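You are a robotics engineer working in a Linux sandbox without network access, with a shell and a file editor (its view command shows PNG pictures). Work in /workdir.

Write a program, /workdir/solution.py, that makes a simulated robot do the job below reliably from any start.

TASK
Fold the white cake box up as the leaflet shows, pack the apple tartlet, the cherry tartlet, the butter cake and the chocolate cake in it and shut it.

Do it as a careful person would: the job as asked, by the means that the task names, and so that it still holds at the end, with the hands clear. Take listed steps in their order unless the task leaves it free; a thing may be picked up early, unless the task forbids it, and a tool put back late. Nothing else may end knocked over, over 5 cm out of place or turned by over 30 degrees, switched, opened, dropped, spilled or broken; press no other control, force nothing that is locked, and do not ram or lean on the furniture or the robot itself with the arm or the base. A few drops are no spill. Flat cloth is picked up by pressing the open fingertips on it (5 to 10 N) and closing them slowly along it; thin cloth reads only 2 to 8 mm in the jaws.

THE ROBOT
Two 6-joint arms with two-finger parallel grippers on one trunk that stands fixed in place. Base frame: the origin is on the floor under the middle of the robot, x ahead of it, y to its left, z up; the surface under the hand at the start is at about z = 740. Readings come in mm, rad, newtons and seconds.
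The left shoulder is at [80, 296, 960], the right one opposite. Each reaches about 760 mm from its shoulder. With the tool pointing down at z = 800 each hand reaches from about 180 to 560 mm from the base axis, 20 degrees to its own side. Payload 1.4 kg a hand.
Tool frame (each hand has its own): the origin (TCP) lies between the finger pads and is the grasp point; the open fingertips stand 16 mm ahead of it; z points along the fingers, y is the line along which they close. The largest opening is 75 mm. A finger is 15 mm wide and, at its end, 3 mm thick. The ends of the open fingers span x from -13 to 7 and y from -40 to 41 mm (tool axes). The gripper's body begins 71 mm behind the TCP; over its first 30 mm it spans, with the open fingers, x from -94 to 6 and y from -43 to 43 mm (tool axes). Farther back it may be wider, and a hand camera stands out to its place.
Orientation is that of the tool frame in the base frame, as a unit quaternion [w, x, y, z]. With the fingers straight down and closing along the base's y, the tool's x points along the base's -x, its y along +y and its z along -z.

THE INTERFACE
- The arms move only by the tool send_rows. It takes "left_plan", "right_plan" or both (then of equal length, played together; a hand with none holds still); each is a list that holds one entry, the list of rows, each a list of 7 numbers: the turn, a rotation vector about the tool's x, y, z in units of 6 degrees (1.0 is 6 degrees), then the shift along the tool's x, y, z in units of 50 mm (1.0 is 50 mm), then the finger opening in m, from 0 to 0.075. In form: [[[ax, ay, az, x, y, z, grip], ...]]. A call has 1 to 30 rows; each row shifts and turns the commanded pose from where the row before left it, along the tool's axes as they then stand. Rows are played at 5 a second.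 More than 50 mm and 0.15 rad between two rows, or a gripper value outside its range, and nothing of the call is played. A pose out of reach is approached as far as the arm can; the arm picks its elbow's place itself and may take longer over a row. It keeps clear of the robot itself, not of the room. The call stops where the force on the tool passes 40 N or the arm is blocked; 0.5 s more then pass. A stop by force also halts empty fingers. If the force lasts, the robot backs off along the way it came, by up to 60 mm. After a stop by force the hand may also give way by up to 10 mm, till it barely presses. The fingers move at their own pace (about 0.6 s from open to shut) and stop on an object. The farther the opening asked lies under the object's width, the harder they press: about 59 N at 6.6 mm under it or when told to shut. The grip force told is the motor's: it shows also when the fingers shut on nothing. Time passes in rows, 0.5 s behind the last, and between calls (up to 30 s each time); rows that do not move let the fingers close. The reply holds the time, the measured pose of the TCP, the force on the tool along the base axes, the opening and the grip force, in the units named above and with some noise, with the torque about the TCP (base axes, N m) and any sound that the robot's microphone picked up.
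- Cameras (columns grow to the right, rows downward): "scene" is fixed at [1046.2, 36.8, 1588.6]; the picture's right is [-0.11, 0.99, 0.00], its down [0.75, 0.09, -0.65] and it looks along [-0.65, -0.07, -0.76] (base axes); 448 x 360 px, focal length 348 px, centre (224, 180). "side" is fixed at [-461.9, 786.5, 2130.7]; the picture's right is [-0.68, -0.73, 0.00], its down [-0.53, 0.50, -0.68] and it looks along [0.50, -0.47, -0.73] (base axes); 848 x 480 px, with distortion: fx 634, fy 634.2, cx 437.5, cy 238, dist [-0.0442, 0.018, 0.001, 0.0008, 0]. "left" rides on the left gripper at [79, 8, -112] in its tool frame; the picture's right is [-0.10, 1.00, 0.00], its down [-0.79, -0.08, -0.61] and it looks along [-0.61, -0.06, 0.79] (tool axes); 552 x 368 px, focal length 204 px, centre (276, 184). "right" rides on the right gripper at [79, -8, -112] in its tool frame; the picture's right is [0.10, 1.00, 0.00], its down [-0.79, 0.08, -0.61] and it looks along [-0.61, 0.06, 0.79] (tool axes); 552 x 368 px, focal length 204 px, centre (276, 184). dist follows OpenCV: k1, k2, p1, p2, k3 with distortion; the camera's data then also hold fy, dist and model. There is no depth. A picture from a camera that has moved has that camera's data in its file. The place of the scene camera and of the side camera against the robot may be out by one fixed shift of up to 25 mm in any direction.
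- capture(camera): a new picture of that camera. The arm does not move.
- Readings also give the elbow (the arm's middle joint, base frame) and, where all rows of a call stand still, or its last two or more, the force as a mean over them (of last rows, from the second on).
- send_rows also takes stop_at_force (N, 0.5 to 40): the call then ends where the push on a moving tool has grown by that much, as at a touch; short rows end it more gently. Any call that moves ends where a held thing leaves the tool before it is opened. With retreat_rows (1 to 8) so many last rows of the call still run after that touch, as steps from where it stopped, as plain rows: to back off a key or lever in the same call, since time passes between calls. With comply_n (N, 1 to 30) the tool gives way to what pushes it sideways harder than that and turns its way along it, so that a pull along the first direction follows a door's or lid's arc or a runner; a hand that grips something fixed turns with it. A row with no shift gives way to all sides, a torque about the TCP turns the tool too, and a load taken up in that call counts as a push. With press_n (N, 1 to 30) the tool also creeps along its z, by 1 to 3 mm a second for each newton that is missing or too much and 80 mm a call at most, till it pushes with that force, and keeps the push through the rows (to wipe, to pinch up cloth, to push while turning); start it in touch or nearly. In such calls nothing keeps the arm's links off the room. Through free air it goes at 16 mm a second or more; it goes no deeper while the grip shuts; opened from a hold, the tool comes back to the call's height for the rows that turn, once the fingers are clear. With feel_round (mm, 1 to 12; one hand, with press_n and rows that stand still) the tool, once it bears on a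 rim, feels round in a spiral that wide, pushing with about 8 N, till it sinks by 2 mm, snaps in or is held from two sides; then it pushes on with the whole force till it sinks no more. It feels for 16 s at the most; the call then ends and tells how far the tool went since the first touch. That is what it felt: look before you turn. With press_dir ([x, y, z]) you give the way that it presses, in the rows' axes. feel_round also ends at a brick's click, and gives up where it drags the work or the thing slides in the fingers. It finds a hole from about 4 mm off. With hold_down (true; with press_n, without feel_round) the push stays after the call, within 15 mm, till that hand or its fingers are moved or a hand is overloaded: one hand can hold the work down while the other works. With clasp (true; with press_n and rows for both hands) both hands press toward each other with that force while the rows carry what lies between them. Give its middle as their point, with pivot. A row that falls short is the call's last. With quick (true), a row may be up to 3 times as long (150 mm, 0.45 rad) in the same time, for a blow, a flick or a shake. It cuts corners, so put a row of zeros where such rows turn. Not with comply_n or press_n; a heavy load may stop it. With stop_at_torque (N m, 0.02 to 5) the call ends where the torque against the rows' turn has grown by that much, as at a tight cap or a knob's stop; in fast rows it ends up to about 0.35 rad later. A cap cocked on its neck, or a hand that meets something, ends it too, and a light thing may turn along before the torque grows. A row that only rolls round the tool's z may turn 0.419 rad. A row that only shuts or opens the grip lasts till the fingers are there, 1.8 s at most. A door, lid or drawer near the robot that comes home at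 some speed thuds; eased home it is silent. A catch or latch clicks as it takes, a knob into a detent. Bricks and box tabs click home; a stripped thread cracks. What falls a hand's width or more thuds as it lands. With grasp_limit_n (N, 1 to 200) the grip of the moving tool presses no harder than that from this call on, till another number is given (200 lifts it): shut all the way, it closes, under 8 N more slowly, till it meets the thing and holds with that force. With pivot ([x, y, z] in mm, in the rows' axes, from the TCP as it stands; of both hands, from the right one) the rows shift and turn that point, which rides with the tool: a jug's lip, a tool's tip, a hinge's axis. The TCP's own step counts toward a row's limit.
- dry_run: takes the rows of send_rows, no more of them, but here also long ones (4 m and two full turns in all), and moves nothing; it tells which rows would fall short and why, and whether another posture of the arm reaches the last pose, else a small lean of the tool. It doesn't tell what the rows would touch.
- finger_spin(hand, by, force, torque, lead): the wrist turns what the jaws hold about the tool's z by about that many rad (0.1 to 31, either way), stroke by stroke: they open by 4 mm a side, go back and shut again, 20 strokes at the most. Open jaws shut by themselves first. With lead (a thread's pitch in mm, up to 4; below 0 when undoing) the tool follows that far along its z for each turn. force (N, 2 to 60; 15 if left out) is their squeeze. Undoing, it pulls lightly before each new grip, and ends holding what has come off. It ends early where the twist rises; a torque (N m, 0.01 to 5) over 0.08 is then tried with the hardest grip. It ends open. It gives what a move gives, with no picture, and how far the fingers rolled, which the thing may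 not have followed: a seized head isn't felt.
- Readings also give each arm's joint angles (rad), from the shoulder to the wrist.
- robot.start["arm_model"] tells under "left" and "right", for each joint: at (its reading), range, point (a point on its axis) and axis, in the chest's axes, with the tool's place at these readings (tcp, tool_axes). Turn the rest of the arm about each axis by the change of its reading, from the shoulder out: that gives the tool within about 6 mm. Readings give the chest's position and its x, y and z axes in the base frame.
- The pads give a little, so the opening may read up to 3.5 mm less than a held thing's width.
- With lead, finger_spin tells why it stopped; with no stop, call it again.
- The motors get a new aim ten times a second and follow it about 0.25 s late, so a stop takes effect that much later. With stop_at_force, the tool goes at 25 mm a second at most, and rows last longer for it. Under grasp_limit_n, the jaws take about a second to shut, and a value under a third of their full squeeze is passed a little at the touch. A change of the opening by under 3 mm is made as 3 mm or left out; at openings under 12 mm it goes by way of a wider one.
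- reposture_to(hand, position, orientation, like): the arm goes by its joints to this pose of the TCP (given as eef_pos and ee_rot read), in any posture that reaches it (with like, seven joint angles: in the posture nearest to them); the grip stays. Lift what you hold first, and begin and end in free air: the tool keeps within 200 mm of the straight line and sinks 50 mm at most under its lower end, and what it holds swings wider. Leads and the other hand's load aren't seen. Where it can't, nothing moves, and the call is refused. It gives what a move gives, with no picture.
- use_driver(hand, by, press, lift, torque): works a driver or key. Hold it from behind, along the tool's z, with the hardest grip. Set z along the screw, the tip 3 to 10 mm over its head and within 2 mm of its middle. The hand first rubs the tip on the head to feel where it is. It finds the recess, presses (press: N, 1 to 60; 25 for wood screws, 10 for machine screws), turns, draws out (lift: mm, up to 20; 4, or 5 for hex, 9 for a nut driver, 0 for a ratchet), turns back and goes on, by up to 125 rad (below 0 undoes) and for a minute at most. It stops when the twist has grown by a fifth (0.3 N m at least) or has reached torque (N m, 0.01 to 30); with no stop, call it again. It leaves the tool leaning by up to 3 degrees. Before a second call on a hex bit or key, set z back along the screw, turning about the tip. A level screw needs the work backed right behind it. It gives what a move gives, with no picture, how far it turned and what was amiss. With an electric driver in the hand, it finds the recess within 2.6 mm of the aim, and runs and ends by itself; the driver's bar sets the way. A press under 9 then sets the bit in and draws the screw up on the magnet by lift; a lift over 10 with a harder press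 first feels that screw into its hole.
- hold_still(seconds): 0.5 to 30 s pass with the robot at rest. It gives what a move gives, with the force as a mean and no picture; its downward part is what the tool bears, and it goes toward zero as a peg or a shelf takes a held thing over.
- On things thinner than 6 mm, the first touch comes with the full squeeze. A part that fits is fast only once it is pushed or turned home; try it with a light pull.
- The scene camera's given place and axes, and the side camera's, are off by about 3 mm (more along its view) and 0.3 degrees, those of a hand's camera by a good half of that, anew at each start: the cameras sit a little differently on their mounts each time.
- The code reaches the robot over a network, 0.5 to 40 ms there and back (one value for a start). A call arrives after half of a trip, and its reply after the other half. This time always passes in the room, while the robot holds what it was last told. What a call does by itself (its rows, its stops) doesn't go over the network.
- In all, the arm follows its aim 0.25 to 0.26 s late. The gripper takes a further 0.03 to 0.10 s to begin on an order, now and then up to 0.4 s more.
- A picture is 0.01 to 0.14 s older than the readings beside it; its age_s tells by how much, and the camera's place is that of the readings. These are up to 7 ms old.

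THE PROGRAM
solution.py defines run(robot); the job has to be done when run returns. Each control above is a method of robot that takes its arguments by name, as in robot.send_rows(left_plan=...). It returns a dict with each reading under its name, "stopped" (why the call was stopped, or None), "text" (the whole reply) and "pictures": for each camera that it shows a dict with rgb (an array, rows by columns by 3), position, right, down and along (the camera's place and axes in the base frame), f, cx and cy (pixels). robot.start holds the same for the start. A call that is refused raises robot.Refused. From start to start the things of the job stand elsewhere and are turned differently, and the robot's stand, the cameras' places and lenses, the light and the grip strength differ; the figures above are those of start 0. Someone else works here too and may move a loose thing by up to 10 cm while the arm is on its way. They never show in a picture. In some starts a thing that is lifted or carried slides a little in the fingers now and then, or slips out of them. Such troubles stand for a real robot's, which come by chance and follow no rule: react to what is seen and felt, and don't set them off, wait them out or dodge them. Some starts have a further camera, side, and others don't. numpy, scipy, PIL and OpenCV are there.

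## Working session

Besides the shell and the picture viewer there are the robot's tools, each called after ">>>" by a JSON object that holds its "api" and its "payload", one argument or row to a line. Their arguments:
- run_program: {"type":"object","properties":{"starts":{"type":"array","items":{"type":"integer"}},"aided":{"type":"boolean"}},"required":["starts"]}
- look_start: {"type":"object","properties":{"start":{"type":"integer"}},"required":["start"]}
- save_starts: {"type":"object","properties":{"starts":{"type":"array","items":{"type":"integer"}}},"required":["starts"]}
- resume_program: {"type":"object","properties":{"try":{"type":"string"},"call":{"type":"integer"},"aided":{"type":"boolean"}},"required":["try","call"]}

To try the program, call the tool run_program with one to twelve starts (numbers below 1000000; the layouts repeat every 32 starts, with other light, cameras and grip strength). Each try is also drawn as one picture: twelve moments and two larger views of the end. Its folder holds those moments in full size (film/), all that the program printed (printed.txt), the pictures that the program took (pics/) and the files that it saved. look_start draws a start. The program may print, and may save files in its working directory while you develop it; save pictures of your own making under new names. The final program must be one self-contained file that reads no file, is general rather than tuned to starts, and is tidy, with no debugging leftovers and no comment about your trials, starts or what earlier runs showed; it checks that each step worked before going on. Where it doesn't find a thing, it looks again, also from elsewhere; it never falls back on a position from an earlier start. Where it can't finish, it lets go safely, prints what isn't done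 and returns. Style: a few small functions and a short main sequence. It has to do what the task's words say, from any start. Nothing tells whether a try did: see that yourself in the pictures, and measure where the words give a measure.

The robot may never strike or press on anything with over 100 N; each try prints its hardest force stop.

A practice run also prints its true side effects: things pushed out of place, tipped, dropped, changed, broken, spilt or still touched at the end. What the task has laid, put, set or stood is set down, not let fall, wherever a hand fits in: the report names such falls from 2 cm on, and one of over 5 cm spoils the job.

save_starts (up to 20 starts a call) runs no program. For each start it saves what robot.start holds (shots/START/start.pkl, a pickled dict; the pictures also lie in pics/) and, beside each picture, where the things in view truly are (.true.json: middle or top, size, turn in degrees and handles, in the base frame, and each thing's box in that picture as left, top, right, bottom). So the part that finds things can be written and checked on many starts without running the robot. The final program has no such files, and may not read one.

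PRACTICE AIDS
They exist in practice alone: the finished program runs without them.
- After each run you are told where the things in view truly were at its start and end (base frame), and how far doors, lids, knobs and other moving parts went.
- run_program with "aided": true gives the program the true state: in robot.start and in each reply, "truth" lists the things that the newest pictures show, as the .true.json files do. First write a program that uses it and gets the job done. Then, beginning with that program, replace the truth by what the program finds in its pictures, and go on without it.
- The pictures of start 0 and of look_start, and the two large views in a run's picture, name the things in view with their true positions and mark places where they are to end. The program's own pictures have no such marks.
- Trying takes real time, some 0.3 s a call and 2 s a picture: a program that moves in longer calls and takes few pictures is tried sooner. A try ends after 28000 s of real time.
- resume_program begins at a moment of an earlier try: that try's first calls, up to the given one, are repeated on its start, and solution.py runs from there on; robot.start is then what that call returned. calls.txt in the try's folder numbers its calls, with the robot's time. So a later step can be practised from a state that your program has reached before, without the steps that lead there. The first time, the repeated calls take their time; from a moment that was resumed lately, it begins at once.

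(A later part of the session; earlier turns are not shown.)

```bash
cd /workdir; cat src/d_vis.py src/e_rig.py
```

```text
def rim(outline, step=4.0):
    """Points along an outline, and its direction at each."""
    corners = np.c_[outline, np.zeros(len(outline))]
    sides = [(a, b, int(np.linalg.norm(b - a) / step)) for a, b in zip(corners, np.roll(corners, -1, 0))]
    return np.array([(a + (b - a) * (k + 0.5) / n, unit(b - a)) for a, b, n in sides for k in range(n)]).swapaxes(0, 1)


RIMS = {name: rim(panel[3]) for name, panel in PANELS.items()}
RIMS['floor'] = np.hstack([RIMS['floor'], *map(rim, SLOTS)])
CAKE_HEIGHT, CELL = 18.0, 4.0
GRID = np.stack(np.meshgrid(np.arange(0, 1100, CELL), np.arange(-760, 760, CELL), [TABLE]), -1)[:, :, 0]


def blueness(rgb):
    return np.log((rgb[..., 2] + 8) / (rgb[..., 0] + 8))


def sample(image, uv, border=cv2.BORDER_REPLICATE):
    return cv2.remap(image, *np.moveaxis(uv, -1, 0).astype(np.float32), cv2.INTER_LINEAR, borderMode=border)


def grown(mask, by):
    """The mask grown by so many pixels, or shrunk if that is below 0."""
    disc = cv2.getStructuringElement(cv2.MORPH_ELLIPSE, (2 * abs(by) + 1,) * 2)
    return (cv2.dilate if by > 0 else cv2.erode)(mask.astype(np.uint8), disc) > 0


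def draw(shape, panels):
    """A mask of polygons, each given as rings in pixels."""
    mask = np.zeros(shape, np.uint8)
    for rings in panels:
        cv2.fillPoly(mask, [np.int32(8 * np.clip(ring, -2e4, 2e4)) for ring in rings], 1, shift=3)
    return mask


def faces(box, state):
    """Both faces and the middle of every panel, as rings of corners."""
    return [[apply(T, np.c_[ring, np.full(len(ring), z)]) for ring in [PANELS[name][3]] + SLOTS * (name == 'floor')]
            for name, T in panel_poses(box, state).items() for z in (-SKIN, 0, SKIN)]


class View:
    """A picture with its camera's pose, sorted by colour into the blue table, the white card, and warm-coloured things."""

    def __init__(self, pic):
        self.pose = pose(pic['position'], square([pic['right'], pic['down'], pic['along']]).T)
        self.focus, self.centre = pic['f'], np.array([pic['cx'], pic['cy']]) - 0.5
        self.rgb = cv2.GaussianBlur(pic['rgb'].astype(np.float32), (0, 0), 0.7)
        self.shape, blue = self.rgb.shape[:2], blueness(self.rgb)
        table = np.median(np.r_[0.4, blue[(blue > 0.2) & (self.rgb[..., 2] > 70)]])
        white = np.median(np.r_[0, blue[(np.abs(blue) < 0.22) & (self.rgb.min(2) > 120)]])
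        self.table, self.warm = (blue > 0.55 * table + 0.45 * white) & (self.rgb[..., 2] > 60), (blue < table - 0.66) & (self.rgb[..., 0] > 70)
        card = (blue < 0.37 * table + 0.63 * white) & (blue > table - 0.75) & (self.rgb.min(2) > 75)
        self.evidence = 1.0 * grown(card, -2) - grown(self.table, -2)

    def pixels(self, points, camera=None):
        """Where points lie in the picture, for the camera's own pose or another."""
        d = apply(inv(self.pose if camera is None else camera), points)
        return self.focus * d[..., :2] / np.maximum(d[..., 2:], 5.0) + self.centre

    def at(self, layer, points=GRID):
        """A layer of the picture as seen at points in the room; 0 outside the picture."""
        return sample(layer.astype(np.float32), np.clip(self.pixels(points), -9, 9e3), cv2.BORDER_CONSTANT)

    def silhouette(self, box, state, camera=None):
        return draw(self.shape, [[self.pixels(ring, camera) for ring in rings] for rings in faces(box, state)])

    def belies(self, camera, state):
        """Whether the bare table runs on unbroken across the box's outline, for a camera at that pose in the box's frame."""
        poses, bare = panel_poses(inv(camera), state), 0
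        for name, P, out in self.outline(camera, state):
            across = self.pixels(apply(poses[name], P), np.eye(4))[:, None] + out[:, None] * np.arange(-7, 6)[:, None]
            even = np.ptp(np.log(sample(self.rgb, across) + 8), axis=1).max(1) < 0.2
            bare += np.sum(even & (sample(np.float32(self.table), across).min(1) > 0.5))
        return bare > 9

    def telling(self, box, state, loose, camera):
        """How well a picture from that pose would show the loose panels move."""
        shapes = ([self.silhouette(box, {**state, name: state.get(name, 0) + by}, camera) for by in (-4, 4)] for name in loose)
        return np.mean([np.sqrt(np.sum(a != b)) for a, b in shapes])

    def search(self, place, state, within):
        """The places within a distance of this one where the box's shape fits the picture best, the best first."""
        evidence, eye, found = self.at(self.evidence), self.pose[:3, 3], []
        cast = lambda P: (eye + (P - eye) * (eye[2] - TABLE) / np.maximum(eye[2] - P[:, 2:], 20))[:, :2]
        for yaw in range(-180, 180, 4):
            shape = draw((201, 201), [[(cast(ring) - place[:2]) / CELL + 100 for ring in rings] for rings in faces(on_table(*place[:2], yaw), state)[1::3]]) > 0
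            inner, outer = shape & ~grown(shape, -6), grown(shape, 4) & ~shape
            fit = cv2.filter2D(evidence, -1, sum(k * part / (1 + part.sum()) for k, part in ((1, shape), (1, inner), (-2, outer))), borderType=cv2.BORDER_CONSTANT)
            fit -= 9 * (np.linalg.norm(GRID[..., :2] - place[:2], axis=-1) > within)
            found.append((fit.max(), *GRID.reshape(-1, 3)[fit.argmax(), :2], yaw))
        peaks = [f for k, f in enumerate(found) if f[0] >= max(found[(k + d) % len(found)][0] for d in range(-5, 6))]
        yield from (np.array(f[1:]) for f in sorted(peaks, reverse=True)[:2])

    def cakes(self, around):
        """The warm-coloured cylinders of a cake's size whose tops are near a point and at its height: how sure they are, how much green they have, and their places."""
        steps = np.arange(-100, 101) * 1.5
        grid, near = around + np.stack(np.meshgrid(steps, steps, [0]), -1)[:, :, 0], steps[80:121] + 1j * steps[80:121, None]
        ring, disc = np.exp(2j * np.angle(near) - (np.abs(near) - 24.5) ** 2 / 4), np.abs(near) < 21
        over = lambda layer, kernel: cv2.filter2D(np.float32(layer), -1, kernel, borderType=cv2.BORDER_CONSTANT)

        def edged(depth, arc):
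            light = np.log(self.at(self.rgb, grid - depth * Z) + 12)
            slope = (cv2.Sobel(light, -1, 1, 0) + 1j * cv2.Sobel(light, -1, 0, 1)) ** 2
            edge = slope.sum(2) / (np.abs(slope).sum(2) + 0.3)
            return sum(over(part(edge), part(arc) / np.abs(arc).sum()) for part in (np.real, np.imag))

        foot = ring * (np.real(near * complex(*(self.pose[:2, 3] - around[:2])).conjugate()) >= 0)
        fit, rgb = 0.68 * edged(0, ring) + 0.32 * edged(CAKE_HEIGHT, foot), self.at(self.rgb, grid)
        warm, green = (over(layer, disc / disc.sum()) for layer in (rgb[..., 0] > 1.2 * rgb[..., 2], rgb[..., 1]))
        peaks = (fit > 0.36) & (warm > 0.6) & (fit == cv2.dilate(fit, np.ones((25, 25))))
        return list(zip(fit[peaks], green[peaks], grid[peaks]))

    def outline(self, camera, state):
        """The points of the panels' rims that lie on the box's silhouette: panel, places in it, outward directions in the picture."""
        mask, found = 255 * self.silhouette(np.eye(4), state, camera), []
        for (name, T), face in itertools.product(panel_poses(np.eye(4), state).items(), (SKIN * Z, -SKIN * Z)):
            (P, along), C = RIMS[name], inv(T) @ camera
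            uv, ahead, inward, behind = (self.pixels(P + face + d, C) for d in (0, along, np.cross(Z, along), -2 * face))
            out = (ahead - uv)[:, ::-1] * (1, -1) / (np.linalg.norm(ahead - uv, axis=1)[:, None] + 1e-9)
            out *= np.sign(np.sum(out * (uv - inward), 1))[:, None]
            ok = (apply(inv(C), P)[:, 2] > 30) & np.all((uv > 4) & (uv + 5 < self.shape[::-1]), 1) & (np.sum(out * (uv - behind), 1) >= 0)
            ok &= sample(mask, (uv + 2.2 * out)[None])[0] < 60
            if ok.any():
                found.append((name, P[ok] + face, out[ok]))
        return found

    def edges(self, uv, out, reach):
        """How far out from each point the best step from card to table lies, and whether there is one."""
        steps = np.arange(-reach - 3, reach + 3.01, 0.5)
        rgb = sample(self.rgb, uv[:, None] + out[:, None] * steps[:, None])
        inner, outer, slope = rgb[:, :-12], rgb[:, 12:], rgb[:, 5:-7, 0] - rgb[:, 7:-5, 0]
        ok = (blueness(outer) - blueness(inner) > 0.15) & (inner[..., 0] > np.maximum(1.15 * outer[..., 0], 60))
        ok &= (outer[..., 2] > 0.25 * inner[..., 2]) & (inner[..., 2] > 0.75 * inner[..., 0])
        score = ok * slope * (1 - 0.5 * (steps[6:-6] / reach) ** 2)
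        i, k = np.arange(len(uv)), np.clip(score.argmax(1), 1, score.shape[1] - 2)
        a, b, c = (slope[i, k + d] for d in (-1, 0, 1))
        return steps[6 + k] + np.clip(0.25 * (a - c) / np.minimum(a - 2 * b + c, -1e-3), -0.5, 0.5), score[i, k] > 6

    def fit(self, camera, cover, state, free, reaches):
        """Lay the model's outline on the picture's. Given are the camera's pose in the box's frame with its covariance, and
        the spreads of the angles to be measured. Returns the camera's nudge, its covariance, the new state and spreads, or None."""
        prior = np.diag(np.r_[np.zeros(6), 1 / np.square(list(free.values()))])
        prior[:6, :6] = np.linalg.inv(cover)
        guess = lambda x: (nudge(camera, x), {**state, **{name: state.get(name, 0) + by for name, by in zip(free, x[6:])}})

        def where(x):
            C, angles = guess(x)
            poses = panel_poses(inv(C), angles)
            return self.pixels(np.vstack([apply(poses[name], P) for name, P, _ in points]), np.eye(4))

        x = np.zeros(len(prior))
        for reach in reaches:
            points = self.outline(*guess(x))
            if not points:
                return None
            out, uv, dx = np.vstack([p[2] for p in points]), where(x), 0 * x
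            off, seen = self.edges(uv, out, reach)
            J = np.stack([np.sum((where(x + 0.05 * e) - uv) * out, 1) / 0.05 for e in np.eye(len(x))], 1)
            for k in range(8):
                weight = 0.5 * seen / (1 + ((off - J @ dx) / max(0.6, reach / (2 + k))) ** 2)
                H = (J.T * weight) @ J + prior
                dx = np.linalg.solve(H, (J.T * weight) @ off - prior @ x)
            x = x + dx
        good = np.sum(seen & (np.abs(off - J @ dx) < 1.2))
        self.stats = good, seen.sum(), len(seen)
        if good >= max(30, 0.7 * seen.sum(), 0.15 * len(seen)):
            cover = np.linalg.inv(H)
            return x[:6], cover[:6, :6], guess(x)[1], dict(zip(free, np.sqrt(np.diag(cover)[6:]).clip(1.2)))


def likeliest(views, box, state, loose):
    """The state with the loose panels at the angles that explain the pictures best, and how well. Panels that hang together are varied together."""
    worth = lambda s: sum(view.evidence[view.silhouette(box, s) > 0].sum() - 3 * sum(abs(s.get(n, 0) - state.get(n, 0)) for n in loose) for view in views)
    # An ear that hangs on a loose side does not fold itself.
    best, spans = state, {name: (-40 * ('ear' in name), 11 if 'ear' in name and name != loose[0] and state.get(name, 0) < 20 else 111) for name in loose}
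    for names, step in [(pair, 10) for pair in zip(loose, loose[1:])] + [([name], 3) for name in loose]:
        best = max([best] + [{**best, **dict(zip(names, angles))} for angles in itertools.product(*(range(*spans[name], step) for name in names))], key=worth)
    return best, worth(best)
NO_PUSH = np.zeros(3)
TOP = block(np.eye(4), (100, -2000, 600), (2000, 2000, TABLE))
AMPLE = 20.0
LIGHT, FULL = 3, 200  # Limits of the grip.
NEAR, FAR = (12, 8, 5, 3, 3), (24, 16, 10, 6, 4, 3)


class Rig:
    """Both arms, what is known of the box and of the things round it, and moves that keep clear of them."""

    def __init__(self, robot):
        self.robot = robot
        self.arms = [Arm(robot.start, name) for name in SIGN]
        self.place, self.angles, self.doubt = np.array([420.0, 0, 0]), {}, {}
        self.eyes = {arm: self.view(arm, robot.start) for arm in self.arms}
        self.table, self.tall, self.low = None, [], []
        self.cover = np.diag(np.r_[99, 99, 30, Arm.SPREAD, Arm.SPREAD] ** 2)
        self.holder, self.clicks, self.tries, self.lost = None, 0, 0, True
        self.random = np.random.default_rng(0)

    @property
    def box(self):
        return on_table(*self.place)

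    def other(self, arm):
        return self.arms[arm is self.arms[0]]

    def inland(self, point):
        """How far a point is in from the table's edge."""
        return cv2.pointPolygonTest(self.table, point[:2], True)

    def scene(self, without=(), box=None, **angles):
        """The box's panels as blocks, with some creases at other angles."""
        blocks = panel_blocks(self.box if box is None else box, {**self.angles, **angles})
        return blocks, blocks[[name not in without for name in BRICK_NAMES]]

    def margin(self, arm, q, width, scene, others=NO_LOAD, T=None):
        """How freely the arm stands at q, in mm; below 0 it cannot stand there."""
        fingers, hand, links, hull = arm.balls(q, width, T)
        things = [*STAND, *self.tall, *self.low]
        own = np.linalg.norm(hand[..., None, :3] - links[..., None, 4:, :3], axis=-1) - hand[..., 3:] - links[..., None, 4:, 3]
        return np.min([2.5 * arm.slack(q), room(hull[..., len(JAWS):, :], [TOP, *things, *scene[0]]) - 5, room(fingers, things) - 3,
                       4 * room(fingers, scene[1]), 4 * ((fingers[..., 2] - fingers[..., 3]).min(-1) - TABLE + 7),
                       own.min((-1, -2)) + 10, room(hull, STAND) - 10, apart(hull, others) - 15], 0)

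    def body(self, arm, q=None):
        """The balls of an arm, both where it stands and where it is sent, or else at q."""
        return arm.balls(np.array([arm.aim, arm.beyond] if q is None else q), 0)[3].reshape(-1, 4)

    def swept(self, option):
        """The balls of an option's arm at all its stations: where they are, and where they are sent to make their push."""
        arm, _, stations = option[:3]
        qs = arm.joints(np.array([station[0] for station in stations]))
        sent = [q + arm.give(q, station[3]) if station[3:] else q for q, station in zip(qs, stations)]
        return self.body(arm, np.array([qs, sent])).reshape(2, -1, 4)

    def ranked(self, options, others=NO_LOAD, least=0):
        """Those options (arm, cost, [(pose, opening, scene, perhaps a push)], details) that have the least margin asked, with their scores, the best first.
        After failed tries the scores are partly drawn by lot, so that another way gets its turn."""
        options, groups = list(options), collections.defaultdict(list)
        margins = np.full(len(options), AMPLE)
        for k, (arm, _, stations, *_) in enumerate(options):
            for T, width, scene, *push in stations[-1:] + stations[:-1]:
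                groups[arm, width, id(scene)].append((k, T, push[0] if push else NO_PUSH, scene))
        for (arm, width, _), group in groups.items():
            if alive := [member[:3] for member in group if margins[member[0]] >= least]:
                ks, T, pushes = map(np.array, zip(*alive))
                q = arm.joints(T)
                margin = 2.5 * arm.slack(q)
                if (within := margin >= least).any():
                    margin[within] = self.margin(arm, q[within], width, group[0][3], others, T[within])
                if (within := (margin >= least) & pushes.any(1)).any():
                    sent = arm.balls(q[within] + arm.give(q[within], pushes[within]), 0)[3]
                    margin[within] = np.minimum(margin[within], 3 * (room(sent, STAND) - 14))
                np.minimum.at(margins, ks, margin)
        return sorted(((margin - option[1] - 4 * self.tries * self.random.random(), option) for margin, option in zip(margins, options) if margin >= least), key=lambda pair: -pair[0])

    def hear(self, reply):
        self.clicks += str(reply.get('heard')).count('click')
        for arm in self.arms:
            arm.hear(reply)

    def wait(self, seconds):
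        self.hear(self.robot.hold_still(seconds=seconds))

    def play(self, plans, **options):
        """Run each arm in plans through its steps (joint angles, opening, push); tell whether all were played."""
        while all(plans.values()):
            sent, rows = {arm: [(arm.sent, arm.aim)] for arm in plans}, {arm: [] for arm in plans}
            for arm, steps in plans.items():
                for step in steps[:30]:
                    rows[arm].append(arm.row(*step))
                    sent[arm].append((arm.sent, arm.aim))
            self.reply = self.robot.send_rows(**{arm.name + '_plan': [rows[arm]] for arm in plans}, **options)
            self.hear(self.reply)
            short = re.search(r'row (\d+).*short by ([\d.]+) mm', ' '.join(str(self.reply[key]) for key in self.reply if 'out of reach' in key))
            done = 30
            if self.reply['stopped']:
                log('STOP', self.reply['stopped'])
                for arm in plans:
                    arm.rebase()
                slid = re.search(r'row (\d+).*left the tool', self.reply['stopped'])
                if slid and len(arm.load):
                    arm.load = NO_LOAD
                    return False
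                if not slid:
                    return False
                done = int(slid[1]) - 1
            elif short:
                log('SHORT', short[0])
                for arm in plans:
                    (before, arm.aim), (after, _) = sent[arm][int(short[1]) - 1:][:2]
                    step = gap(before, after)
                    arm.sent = nudge(before, step * max(0, 1 - float(short[2]) / (np.linalg.norm(step[:3]) + 0.1)))
                return False
            plans = {arm: steps[done:] for arm, steps in plans.items()}
        return True

    def together(self, moves, **options):
        """Move each arm in moves through its (poses, openings, pushes)."""
        plans = {arm: list(zip(arm.joints(np.array(poses)), np.broadcast_to(arm.grip if grip is None else grip, len(poses)), np.broadcast_to(push, (len(poses), 3))))
                 for arm, (poses, grip, push) in moves.items()}
        if not self.play(plans, **options):
            raise Trouble('an arm was stopped')

    def move(self, arm, poses, grip=None, push=NO_PUSH, **options):
        self.together({arm: (poses, grip, push)}, **options)

    def go(self, arm, T, grip=None, push=NO_PUSH, step=15.0, **options):
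        self.move(arm, line(arm.true(arm.aim), T, step), grip, push, **options)

    def route(self, arm, goal, width):
        """Joint angles along a free way to the goal: straight if possible, else by way of higher places."""
        scene, others, ends = self.scene(), self.body(self.other(arm)), np.array([arm.aim, goal])
        places, leeway = arm.true(ends)[:, :3, 3], np.minimum(self.margin(arm, ends, width, scene, others), 15) - 2

        def leg(a, b):
            n = int(max(np.abs(b - a).max() / 0.12, np.abs(b - a)[:5].sum() / 0.16, np.abs(b - a)[:3].sum() / 0.075)) + 1
            return np.r_[np.linspace(a, b, n + 1)[1:], [b]]

        def via(q, reach):
            T = pose(self.random.normal([-0.2 * reach, 0, reach], reach / 3)) @ arm.true(q)
            return arm.joints(nudge(T, np.r_[0, 0, 0, self.random.normal(0, reach / 8, 3)]))

        for attempt in range(300):
            a, b = (via(q, self.random.uniform(40, 90 + attempt % 150 * 3)) for q in ends)
            stops = np.array([arm.aim, *([], [b], [a], [a, b])[min(attempt, 3)], goal])
            if arm.slack(stops[1:-1]).min(initial=9) > 3:
                qs = np.vstack([leg(*pair) for pair in zip(stops, stops[1:])])
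                wanted = np.minimum((leeway + 0.2 * cdist(arm.true(qs)[:, :3, 3], places)).min(1), 2.5 * arm.slack(qs) - 0.1)
                if np.all(self.margin(arm, qs, width, scene, others) >= np.minimum(wanted, 35 if attempt < 150 else 10)):
                    return qs
        raise Trouble(f'no free way for the {arm.name} arm')

    def travel(self, arm, T, grip=None):
        grip = arm.grip if grip is None else grip
        if not self.play({arm: [(q, grip, NO_PUSH) for q in self.route(arm, arm.joints(T), max(grip, len(arm.load) and arm.width))]}, grasp_limit_n=LIGHT if len(arm.load) else FULL):
            raise Trouble(f'the {arm.name} arm was stopped on its way')
        if arm.settle():
            log('RESYNC', arm.name, np.degrees(arm.q - arm.aim))
            self.play({arm: [(arm.aim, grip, NO_PUSH)] * 2})

    def park(self, arm):
        """Take an arm out of the way: once the table is charted, as far to its side as there is room."""
        homes = np.array([tool_at([270, -y * SIGN[arm.name], TABLE + 190], DOWN) for y in (300, 350, 400)[:1 if self.table is None else 3]])
        home = homes[np.argmax(np.minimum(self.margin(arm, arm.joints(homes), 75, self.scene()), AMPLE) + np.arange(len(homes)))]
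        if np.abs(arm.joints(home) - arm.aim).max() > 0.05:
            self.travel(arm, home)

    def make_room(self, arm):
        """Park an arm; if the other is in its way, that one first."""
        try:
            self.park(arm)
        except Trouble:
            self.park(self.other(arm))
            self.park(arm)

    def clear(self):
        for arm in self.arms:
            self.make_room(arm)

    def view(self, arm, reply):
        """A view from a hand's camera, placed where that truly is."""
        view = View(reply['pictures'][arm.name]); self.last = view
        view.arm, view.mount, view.pic = arm, inv(arm.read) @ view.pose, reply['pictures'][arm.name]
        arm.errors[25:] = 0
        view.pose = nudge(arm.true() @ view.mount, arm.errors[19:25])
        return view

    def snap(self, arm):
        reply = self.robot.capture(camera=arm.name)
        self.truth = reply.get('truth')
        return self.view(arm, reply)

    def expect(self, angles, doubt):
        """Take creases to stand at these angles, give or take so many degrees."""
        self.angles = {**self.angles, **angles}
        self.doubt.update(dict.fromkeys(angles, doubt))

    def match(self, view, place, drift, reaches):
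        """Fit the box to a view, and learn from that where the box, its panels and the arm are. Tells whether it fitted."""
        arm, n, cover = view.arm, len(Arm.SPREAD), self.cover.copy()
        own = np.arange(n) + 3 + n * self.arms.index(arm)
        cover[own[25:]] = cover[:, own[25:]] = 0
        cover[own[25:], own[25:]] = Arm.SPREAD[25:] ** 2
        cover[:3, :3] += np.diag(np.square([drift[0], drift[0], drift[1]]))
        camera = lambda x: inv(on_table(*x[:3])) @ nudge(arm.true(x=x[own]) @ view.mount, x[own[19:25]])
        x = np.r_[place, self.arms[0].errors, self.arms[1].errors]
        C, J = camera(x), np.zeros((6, len(x)))
        for i in (0, 1, 2, *own):
            J[:, i] = gap(C, camera(x + 0.01 * (np.arange(len(x)) == i))) / 0.01
        S = J @ cover @ J.T
        fit = view.fit(C, S, self.angles, self.doubt, reaches)
        record(self, view, C, S, self.doubt, fit)
        if not fit or view.belies(nudge(C, fit[0]), fit[2]):
            return False
        shift, spread, self.angles, self.doubt = fit
        K = cover @ J.T @ np.linalg.inv(S)
        x += K @ shift
        x += K @ gap(camera(x), nudge(C, shift))
        self.cover = cover - K @ (S - spread) @ K.T
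        self.place, self.arms[0].errors, self.arms[1].errors = x[:3], x[3:3 + n], x[3 + n:]
        view.pose = self.box @ camera(x)
        return True

    def look(self, arm, drift=(0.5, 0.2)):
        """Check the box from where the hand is. It may have moved by about so many mm and degrees."""
        view = self.snap(arm)
        if not self.match(view, self.place, drift, NEAR) and view.belies(inv(self.box) @ view.pose, self.angles) and self.tries < 4:
            raise Trouble('the box is not as expected')

    def search(self, arm, loose, earlier, expected=None):
        """Find the box wherever it is in the hand's picture, and, with the earlier views, how its loose panels stand.
        A new place has to explain the pictures better than the known one."""
        view, angles, known, least = self.snap(arm), self.angles, self.table is not None, -np.inf
        self.doubt.update({name: min(8, 3 * self.doubt[name]) if earlier else 8 for name in loose})
        for place in itertools.chain([self.place] * known, view.search(self.place, angles, 170 if known else 400)):
            self.angles, worth = likeliest([*earlier, view], on_table(*place), expected or angles, loose)
            least, drift = (worth, (5, 2)) if place is self.place else (least, (60, 15))
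            if worth >= least and self.match(view, place, drift, FAR):
                return view
        self.angles = angles
```

```bash
cd /workdir; cat src/f_find.py src/g_plan.py
```

```text
def viewing(rig, arm, target, distance, yaw):
    """Ways to look at a point from that far, with the hand turned by about yaw from the way to its base."""
    sight, scene = turn(Y, -14) @ Z, rig.scene()
    for lean, more, extra in itertools.product(range(0, 51, 10), (0, -20, 20), (0, 50, 100)):
        R = arm.leaning(target, lean, yaw + more)
        yield arm, lean / 5 + abs(more) / 10 + extra / 20, [(tool_at(target, R, HAND[0, :3] + (distance + extra) * sight), 75, scene)]


def face(rig, arm, target, distance, yaw=0):
    """Turn a hand's camera on a point of the table, if there is a way."""
    best = rig.ranked(viewing(rig, arm, np.r_[target[:2], TABLE], distance, yaw), rig.body(rig.other(arm)))
    if best:
        rig.travel(arm, best[0][1][2][0][0], 75)
    return bool(best)


def sight(rig, arm, loose, earlier):
    """A view of the whole box. If the box is not found, the hand looks from other places."""
    for shift, yaw in (((0, 0), 0), ((0, 0), 40), ((0, 160), -20), ((0, -160), 20), ((120, 0), -40)):
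        view = face(rig, arm, rig.place[:2] + shift, 320, yaw) and rig.search(arm, loose, earlier)
        if view:
            return view
    raise Trouble('the box is not to be seen')


def inspect(rig, *loose):
    """Measure panels from where they stand out best against the table, till the first of them is known well. A surprise takes a second view."""
    middle, options, views = apply(rig.box, [0, np.mean([np.mean(PANELS[name][3], 0)[1] for name in loose]) / 2, 0]), [], []
    for arm, x, y in itertools.product(rig.arms, (-90, 0, 90), (-90, 0, 90)):
        eye = rig.eyes[arm]
        for _, (_, _, ((T, *_),)) in rig.ranked(viewing(rig, arm, middle + (x, y, 0), 220, 0), least=5)[:1]:
            options.append((eye.telling(rig.box, rig.angles, loose, T @ eye.mount), arm, T))
    expected, sure = rig.angles, False
    for _ in range(3):
        _, arm, T = max(options, key=lambda option: option[0])
        log('  inspect', arm.name, max(o[0] for o in options))
        rig.make_room(rig.other(arm))
        rig.travel(arm, T, 75)
        if view := rig.search(arm, loose, views, expected):
            views, sure = [*views, view], sure or rig.doubt[loose[0]] < 2.5
        if sure and (views[1:] or abs(rig.angles[loose[0]] - expected[loose[0]]) < 13):
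            break
        options = [option for option in options if np.linalg.norm((option[2] - T)[:, 3]) > 110] or options
    if not sure:
        raise Trouble(f'the {loose[0]} is not to be seen')


def chart(rig, views):
    """Map the table and what stands on it: that is wherever no view shows the table, but for the box. What is hidden now stays on the map."""
    cells = lambda points: (points[:, :2] - GRID[0, 0, :2]) / CELL
    free = sum(view.at(grown(grown(view.table, -1), 1)) for view in views) > 0.5
    free |= grown(draw(free.shape, [[cells(rings[0])] for rings in faces(rig.box, rig.angles)]), 2)
    outlines = lambda mask: [np.float32(CELL * ring[:, 0] + GRID[0, 0, :2]) for ring in cv2.findContours(np.uint8(mask), cv2.RETR_EXTERNAL, cv2.CHAIN_APPROX_SIMPLE)[0]]
    first = rig.table is None
    if first:
        rig.table = cv2.convexHull(max(outlines(grown(free, -4)), key=cv2.contourArea))[:, 0]
    taken = draw(free.shape, [[cells(rig.table)]]) & ~free
    warm = sum(view.at(view.warm) for view in views) > 0.5
    before, rig.low = rig.low, []
    for ring in outlines(grown(grown(taken, -4), 4)):
        centre, size, yaw = cv2.minAreaRect(ring)
        if np.prod(size) < 5e4 and rig.inland(centre) > 30 and warm[draw(free.shape, [[cells(ring)]]) > 0].mean() > 0.2:
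            rig.low.append(block(on_table(*centre, yaw), np.r_[size, 0] / -2 - (3, 3, 0), np.r_[size, 56] / 2 + (3, 3, 0)))
        elif first and np.prod(size) > 2e4:
            corners = cv2.approxPolyDP(ring, 12, True)[:, 0]
            walls = [block(on_table(*a, np.degrees(np.arctan2(*(b - a)[::-1]))), (0, -5, 0), (np.linalg.norm(b - a), 5, 300)) for a, b in zip(corners, np.roll(corners, -1, 0))]
            rig.tall += [wall for wall in walls if room(np.array([[350, y, TABLE, 0] for y in (-150, 0, 150)]), wall) < 450]
    hidden = np.c_[GRID[grown(taken, -2)], np.zeros(grown(taken, -2).sum())][:, None] + [0, 0, 14, 0]
    rig.low += [low for low in before if np.sum((room(hidden, low) < 0) & (room(hidden, rig.low) > 0)) * CELL ** 2 > 1.5 * low[0, 4] * low[1, 4]]


def survey(rig, loose=()):
    """Find the box and chart the table. The first time, more views also teach how the arms differ from their readings."""
    rig.clear()
    views, loose = [], () if rig.table is None else loose
    for arm in rig.arms:
        views.append(sight(rig, arm, loose, views))
        beside = (470, -320 * SIGN[arm.name])
        for target, distance, yaw in [(rig.place, 220, 55), (rig.place, 220, -55)] * (rig.table is None) + [(beside, 340, 0)]:
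            if face(rig, arm, target, distance, yaw):
                views.append(rig.snap(arm))
                rig.match(views[-1], rig.place, (0.5, 0.2), FAR if rig.table is None else NEAR)
        rig.park(arm)
        views.append(rig.snap(arm))
    chart(rig, views)
    rig.lost = False
    note_views(rig, views)


def spot_cakes(rig):
    """Look into the box and at the low things, if need be from more sides. Returns the cakes' tops: those on the left first, and there the lighter."""
    found, places = [], [np.r_[rig.place[:2], TABLE + 21]] + [np.r_[-b[:, 3] @ b[:, :2], TABLE + 26] for b in rig.low]
    elsewhere = [np.array([x, y, TABLE + 26]) for y in (330, -330) for x in (350, 550)]
    for yaw, more in ((0, []), (60, elsewhere), (-60, [])):
        for place in places + more:
            arm = rig.arms[int(place[1] > 0)]
            rig.make_room(rig.other(arm))
            if face(rig, arm, place, 250, yaw):
                found += rig.snap(arm).cakes(place); note_cake(rig, rig.last, place)
        cakes = []
        for sure, green, top in sorted(found, key=lambda cake: -cake[0]):
            if sure > 0.43 and all(np.linalg.norm(top - other) > 42 for *_, other in cakes):
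                cakes.append((top[1] < rig.place[1], -green, top))
        log('cakes seen', *[(round(float(f[0]), 2), f[2][:2].round()) for f in found])
        if len(cakes) >= 4:
            return [top for *_, top in sorted(cakes[:4], key=lambda cake: cake[:2])]
        places += [top for *_, top in cakes if cdist([top], places).min() > 70]
    raise Trouble('not all four cakes are to be seen')




STRADDLE = 34.0
KEEPS = 0.59  # The part of its greatest bend that a crease keeps.
DOUBLE = 'front', 'top', 'inner', 'right front ear', 'left front ear'


def facing(normal, along, lean, flip):
    """A tool orientation that closes along normal and points along the other direction, leaned round normal."""
    y = flip * unit(normal)
    z = turn(unit(normal), lean) @ unit(along - y * (y @ along))
    return np.c_[np.cross(y, z), y, z]


def first(ranking):
    return ranking[0][1] if ranking else None


def steer(rig, arm, rows, **options):
    """Play rows of a pose and a push, both in the box's frame, and perhaps an opening."""
    poses, pushes, *widths = zip(*rows)
    rig.move(arm, [rig.box @ T for T in poses], *widths, push=np.array(pushes) @ rig.box[:3, :3].T, **options)


def pressing(rig, spots, force, option):
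    """Ways for the other hand's shut fingers to hold the box down on the table at one of the spots, well away from what the option raises."""
    arm, blocks = rig.other(option[0]), np.unique(np.vstack([station[2][0] for station in option[2][::2]]), axis=0)
    wide, now = blocks.copy(), rig.scene()
    wide[np.abs(wide[:, 2, 2]) < 0.97, :, 4] += 7
    scene, places = (blocks, wide), apply(rig.box, np.c_[spots, np.full(len(spots), 3)])
    turns = [(lean, arm.leaning(places.mean(0), lean, yaw, way)) for lean, step in ((0, 45), (20, 45), (35, 45), (44, 15))
             for way in (0, -35, 35, -75, 75)[:1 + lean] for yaw in range(-90, 91, step)]
    leans, poses = map(np.array, zip(*((lean, tool_at(place + 5 * abs(R[2, 0]) * Z, R)) for place in places for lean, R in turns)))
    for lean, T, able in zip(leans, poses, np.minimum(force, arm.strength(arm.joints(poses), -Z))):
        if able > 0.75 * force and rig.inland(apply(T, TIP)) > 8:
            yield arm, np.interp(lean, (0, 35, 44), (0, 1.75, 6)) + force - able, [(pose(45 * Z) @ T, 0, now), (pose(6 * Z) @ T, 0, scene, -able * Z)], inv(rig.box) @ T, able


def best_pair(rig, options, holds, least, misfit=lambda option, hold: 0):
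    """The best option for one hand that leaves room for one of the holds of the other, and that hold."""
    best, top, known, swept = None, -np.inf, {}, {}
    for score, option in rig.ranked(options, least=least)[:16]:
        arm, own = option[0], rig.swept(option)
        if arm not in known:
            known[arm] = rig.ranked((hold for hold in holds(option) if hold[0] is not arm), least=least)
        for other, hold in known[arm]:
            bound, cost = min(score, other - option[1]) - misfit(option, hold), option[1] + hold[1] + misfit(option, hold)
            if bound > top + 1:
                if id(hold) not in swept:
                    swept[id(hold)] = rig.swept(hold)
                balls, sent = swept[id(hold)]
                margin = apart(balls, own[0]) - 15
                if margin >= least and min(bound, margin - cost) > top and apart(sent, own[1]) > 18:
                    best, top = (option, hold), min(bound, margin - cost)
    return best


def let_go(rig):
    """Lift the hand that holds the box down, as far as the other arm leaves room."""
    arm, rig.holder = rig.holder, None
    if arm:
        rig.go(arm, arm.true(arm.aim))
        with contextlib.suppress(Trouble):
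            rig.go(arm, pose(45 * Z) @ arm.true(arm.aim))


def held_down(rig, what, ways, spots, force, wishes, states=(), crease=NO_PUSH):
    """Pick one of the ways to do a step, and let the other hand hold the box down at one of the spots.
    A push square to a crease would turn the box unless the hold is in line with it."""
    holds = functools.partial(pressing, rig, spots, force)
    misfit = lambda *pair: abs(np.subtract(*(apply(way[2][-1][0], TIP) for way in pair)) @ rig.box[:3, :3] @ crease) / 6
    option, (holder, _, _, G, force) = arrange(rig, what, lambda least: best_pair(rig, ways(), holds, least, misfit), wishes, states)
    rig.make_room(option[0])
    rig.travel(holder, pose(45 * Z) @ rig.box @ G, 0)
    rig.look(holder)
    rig.holder = holder
    steer(rig, holder, [(pose(up * Z) @ G, NO_PUSH) for up in (35, 25, 16, 9, 4, 1, 0)] + [(G, -part * force * Z) for part in (0.1, 0.25, 0.45, 0.6, 0.7)])
    # The rest of the push is welcome, but the robot may not allow it.
    if not rig.play({holder: [(holder.aim, 0, -part * force * Z) for part in (0.85, 1)]}) and rig.reply['stopped']:
        raise Trouble('the hold gave way')
    return option


def pinching(rig, panel, spots, leans, states, now=None, width=STRADDLE):
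    """Ways to pinch a panel and follow it through the states. Shutting the fingers twists it to the first of them."""
    now, words = now or rig.angles, panel.split()
    ahead, parts = abs(states[0].get(panel, 0) - now.get(panel, 0)), DOUBLE if panel == 'front' else [panel]
    mirror = [SIGN.get(words[0], 1), -1 if 'front' in words else 1, 1]
    picks = [states[k] for k in np.unique(np.linspace(0, len(states) - 1, 6).astype(int))]
    frames = [(panel_poses(rig.box, state)[panel], rig.scene(parts, **state)) for state in picks]
    now, scene = panel_poses(rig.box, now)[panel], rig.scene(parts, **now)
    square_on, width = np.cross(PANELS[panel][2], Z), width + 0.5 * ahead
    for spot, lean, flip in itertools.product(spots, leans, (1, -1)):
        spot = np.r_[spot, 0][:3] * mirror
        G = tool_at(spot, facing(Z, square_on, lean, flip))
        T = tool_at(apply(now, spot), (frames[0][0] @ G)[:3, :3])
        stations = [(backed(T, by), width, scene) for by in (45, 0)] + [(P @ G, 3, scene) for P, scene in frames]
        for arm in rig.arms:
            yield arm, ahead / 8, stations, panel, G, states


def pinch(rig, grasp, look=True):
    """Come up to a panel, look where it is, and shut the fingers on it."""
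    arm, _, stations, panel, G, states = grasp
    rig.travel(arm, *stations[0][:2])
    if look:
        rig.look(arm)
    spot = apply(panel_poses(rig.box, rig.angles)[panel] @ G, TIP)
    twisted = {**rig.angles, panel: max(rig.angles.get(panel, 0), states[0].get(panel, 0))}
    end = panel_poses(rig.box, twisted)[panel] @ G
    T = tool_at(spot, end[:3, :3])
    shut = line(T, end, 6)
    rig.move(arm, line(arm.true(arm.aim), backed(T, 35)) + line(backed(T, 35), T, 8))
    rig.move(arm, shut + shut[-1:] * 3, np.r_[np.linspace(arm.grip, 14, len(shut)), 0, 0, 0]); peek(rig, 'pinched', arm)
    if arm.width < 1:
        raise Trouble(f'missed the {panel}')
    rig.angles, arm.bite = twisted, inv(panel_poses(rig.box, twisted)[panel]) @ arm.true()


def follow(rig, grasp, *stops, push=NO_PUSH, helper=None):
    """Take the pinched panel through the stops. A push given as a number is square to the lid."""
    states = sweep(rig.angles, *stops)
    frames = [panel_poses(rig.box, state) for state in states]
    push = np.array([push * F['lid'][:3, 2] for F in frames]) if np.isscalar(push) else push
    rig.together({way[0]: ([F[way[3]] @ way[4] for F in frames], None, force) for way, force in ((grasp, push), (helper, -0.5 * push - 2 * Z)) if way})
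    rig.angles = states[-1]


def carried(rig, grasp):
    """Update the box's place and pitch from where the hand that pinches it has got to."""
    arm, _, _, panel, _, _ = grasp
    poses = panel_poses(rig.box, rig.angles)
    floor = arm.true() @ inv(arm.bite) @ inv(poses[panel]) @ poses['floor']
    yaw = np.degrees(np.arctan2(floor[1, 0], floor[0, 0]))
    rig.place = np.r_[(apply(floor, -74 * Y) + turn(Z, yaw) @ (74 * Y))[:2], rig.place[2] + wrap(yaw - rig.place[2])]
    pitched = {'pitch': np.degrees(np.arcsin(floor[2, 1]))} if rig.angles.get('pitch') else {}
    rig.angles = {name: a for name, a in rig.angles.items() if name not in MOVES} | pitched


def release(rig, arm, width=STRADDLE):
    T = arm.true(arm.aim)
    rig.move(arm, [T] * 2 + line(T, backed(T, 45)), width)


PLACES = np.array(list(itertools.product(range(280, 561, 20), range(-200, 201, 25), range(-180, 180, 10))), float)


def stretched(places):
    """Places (x, y, yaw) as points that lie as far apart as the box has to move between them."""
    x, y, yaw = np.transpose(places)
    return np.c_[x, y, 130 * np.cos(np.radians(yaw)), 130 * np.sin(np.radians(yaw))]


def contour(state):
    """Points along the rims of all panels, as balls in the box's frame."""
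    points = np.vstack([apply(T, RIMS[name][0][::3]) for name, T in panel_poses(np.eye(4), state).items()])
    return np.c_[points, np.zeros(len(points))]


def free(rig, places, least):
    """At which places the blank lies well on the table and clear of the things round it. Near its own place it may be as close to them as now."""
    balls, things, places = contour(rig.angles), [*STAND, *rig.tall, *rig.low], np.r_[[rig.place], places]
    gaps = np.array([min(room(moved(on_table(*place), balls), things), rig.inland(place) - 45) for place in places])
    return (gaps > np.minimum(least, gaps[0] - 2 + 0.1 * cdist(stretched(places), stretched(places[:1]))[:, 0]))[1:]


def handles(rig):
    return [side for side in SIDES if rig.angles.get(side, 0) > 60]


def way_to(rig, wishes, good):
    """A chain of free places back to the box's own from one that is good, if there is one near those wished for or their mirror images."""
    places = PLACES if handles(rig) else np.unique(PLACES * (1, 1, 0), axis=0) + (0, 0, rig.place[2])
    places = np.r_[[rig.place], places[free(rig, places, 12)]]
    points, wishes = stretched(places), stretched(wishes + [(x, -y, -180 - yaw) for x, y, yaw in wishes])
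    far, before = dijkstra(KDTree(points).sparse_distance_matrix(KDTree(points), 42), indices=0, return_predecessors=True)
    order = np.argsort(0.15 * far + cdist(points, wishes, 'seuclidean', V=(1, 3, 1, 1)).min(1))
    try:
        for k in [k for k in order if 0 < far[k] < np.inf][:400]:
            rig.place = places[k]
            if good():
                return places[list(itertools.takewhile(bool, itertools.accumulate(before, lambda k, _: before[k], initial=k)))]
    finally:
        rig.place = places[0]
    return []


def shifted(rig, place):
    dx, dy = (inv(rig.box) @ on_table(*place))[:2, 3]
    return {'dx': dx, 'dy': dy, 'spin': wrap(place[2] - rig.place[2])}


def dragging(rig, states):
    """Ways to take a side along through the states and to let it go."""
    for side in handles(rig):
        for arm, cost, stations, *rest in pinching(rig, side, [(116, y) for y in (-35, 0, 35)], range(-40, 41, 10), states):
            yield arm, cost, stations + [(backed(stations[-1][0], 35), *stations[-1][1:])], *rest


def drag(rig, grasp, goal):
    pinch(rig, grasp)
    follow(rig, grasp, shifted(rig, goal))
    carried(rig, grasp)
    release(rig, grasp[0])
    rig.look(grasp[0], (4, 2)); peek(rig, 'moved', grasp[0])


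def sliding(rig, states):
    """Ways for the open fingertips to lie on the middle of the flat blank while it goes through the states."""
    ends, scene = [apply(panel_poses(rig.box, state)['floor'], [0, 40, SKIN]) for state in (states[0], states[-1])], rig.scene(PANELS)
    for arm, lean, yaw in itertools.product(rig.arms, (0, 10, 20, 30, 40), (0, -30, 30)):
        R = arm.leaning(ends[0], lean, yaw, yaw)
        yield arm, lean / 10, [(tool_at(end + (up + 5 * abs(R[2, 0])) * Z, R), 70, scene) for end in ends for up in (45, 0)]


def slide(rig, option, goal):
    arm, _, ((above, *_), (start, *_), (away, *_), (end, *_)) = option
    rig.travel(arm, above, 70)
    rig.look(arm)
    rig.go(arm, start, step=7)
    rig.move(arm, [start] * 4, push=np.outer((3, 6, 10, 14), -Z))
    rig.go(arm, end, push=5 * unit((end - start)[:3, 3]) - 14 * Z, step=5); peek(rig, 'slid', arm)
    rig.go(arm, end)
    rig.go(arm, away)
    rig.place = goal
    sight(rig, arm, (), [])


def shift(rig, chain):
    """Move the box straight to the first place of the chain that it can be brought to. Returns the places before that."""
    ways, move = (dragging, drag) if handles(rig) else (sliding, slide)
    for n, goal in enumerate(chain):
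        states = sweep(rig.angles, shifted(rig, goal))
        between = np.linspace(rig.place, np.r_[goal[:2], rig.place[2] + states[-1]['spin']], len(states))
        if (n + 1 == len(chain) or free(rig, between, 6).all()) and (way := first(rig.ranked(ways(rig, states)))):
            log('plan move', rig.place.round(), goal)
            rig.make_room(rig.other(way[0]))
            move(rig, way, goal)
            return chain[:n]
    raise Trouble('no way to move the box')


def arrange(rig, what, plan, wishes, states=()):
    """The plan for a step, after moving the box if there is none where it is now, or no room for the states that it goes through.
    A plan is asked for with the least margin that it must have."""
    swept = np.vstack([NO_LOAD] + [contour({**rig.angles, **state}) for state in states[::3]])
    roomy = lambda least: room(moved(rig.box, swept[swept[:, 2] > 20]), [*STAND, *rig.tall]) > 10 + 2 * least
    for now, there in ((0, 2), (-2, 4), (-3, 0), (-4, -2), (-6, -2)):
        if found := roomy(now) and plan(now):
            log('plan', what, *[(o[0].name, round(o[1], 1)) for o in ([found] if isinstance(found[0], Arm) else found) if len(o) > 3])
            return found
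        chain = way_to(rig, wishes, lambda: roomy(there) and plan(there))
        while len(chain):
            chain = shift(rig, chain)
    raise Trouble(f'no way to {what}')
```

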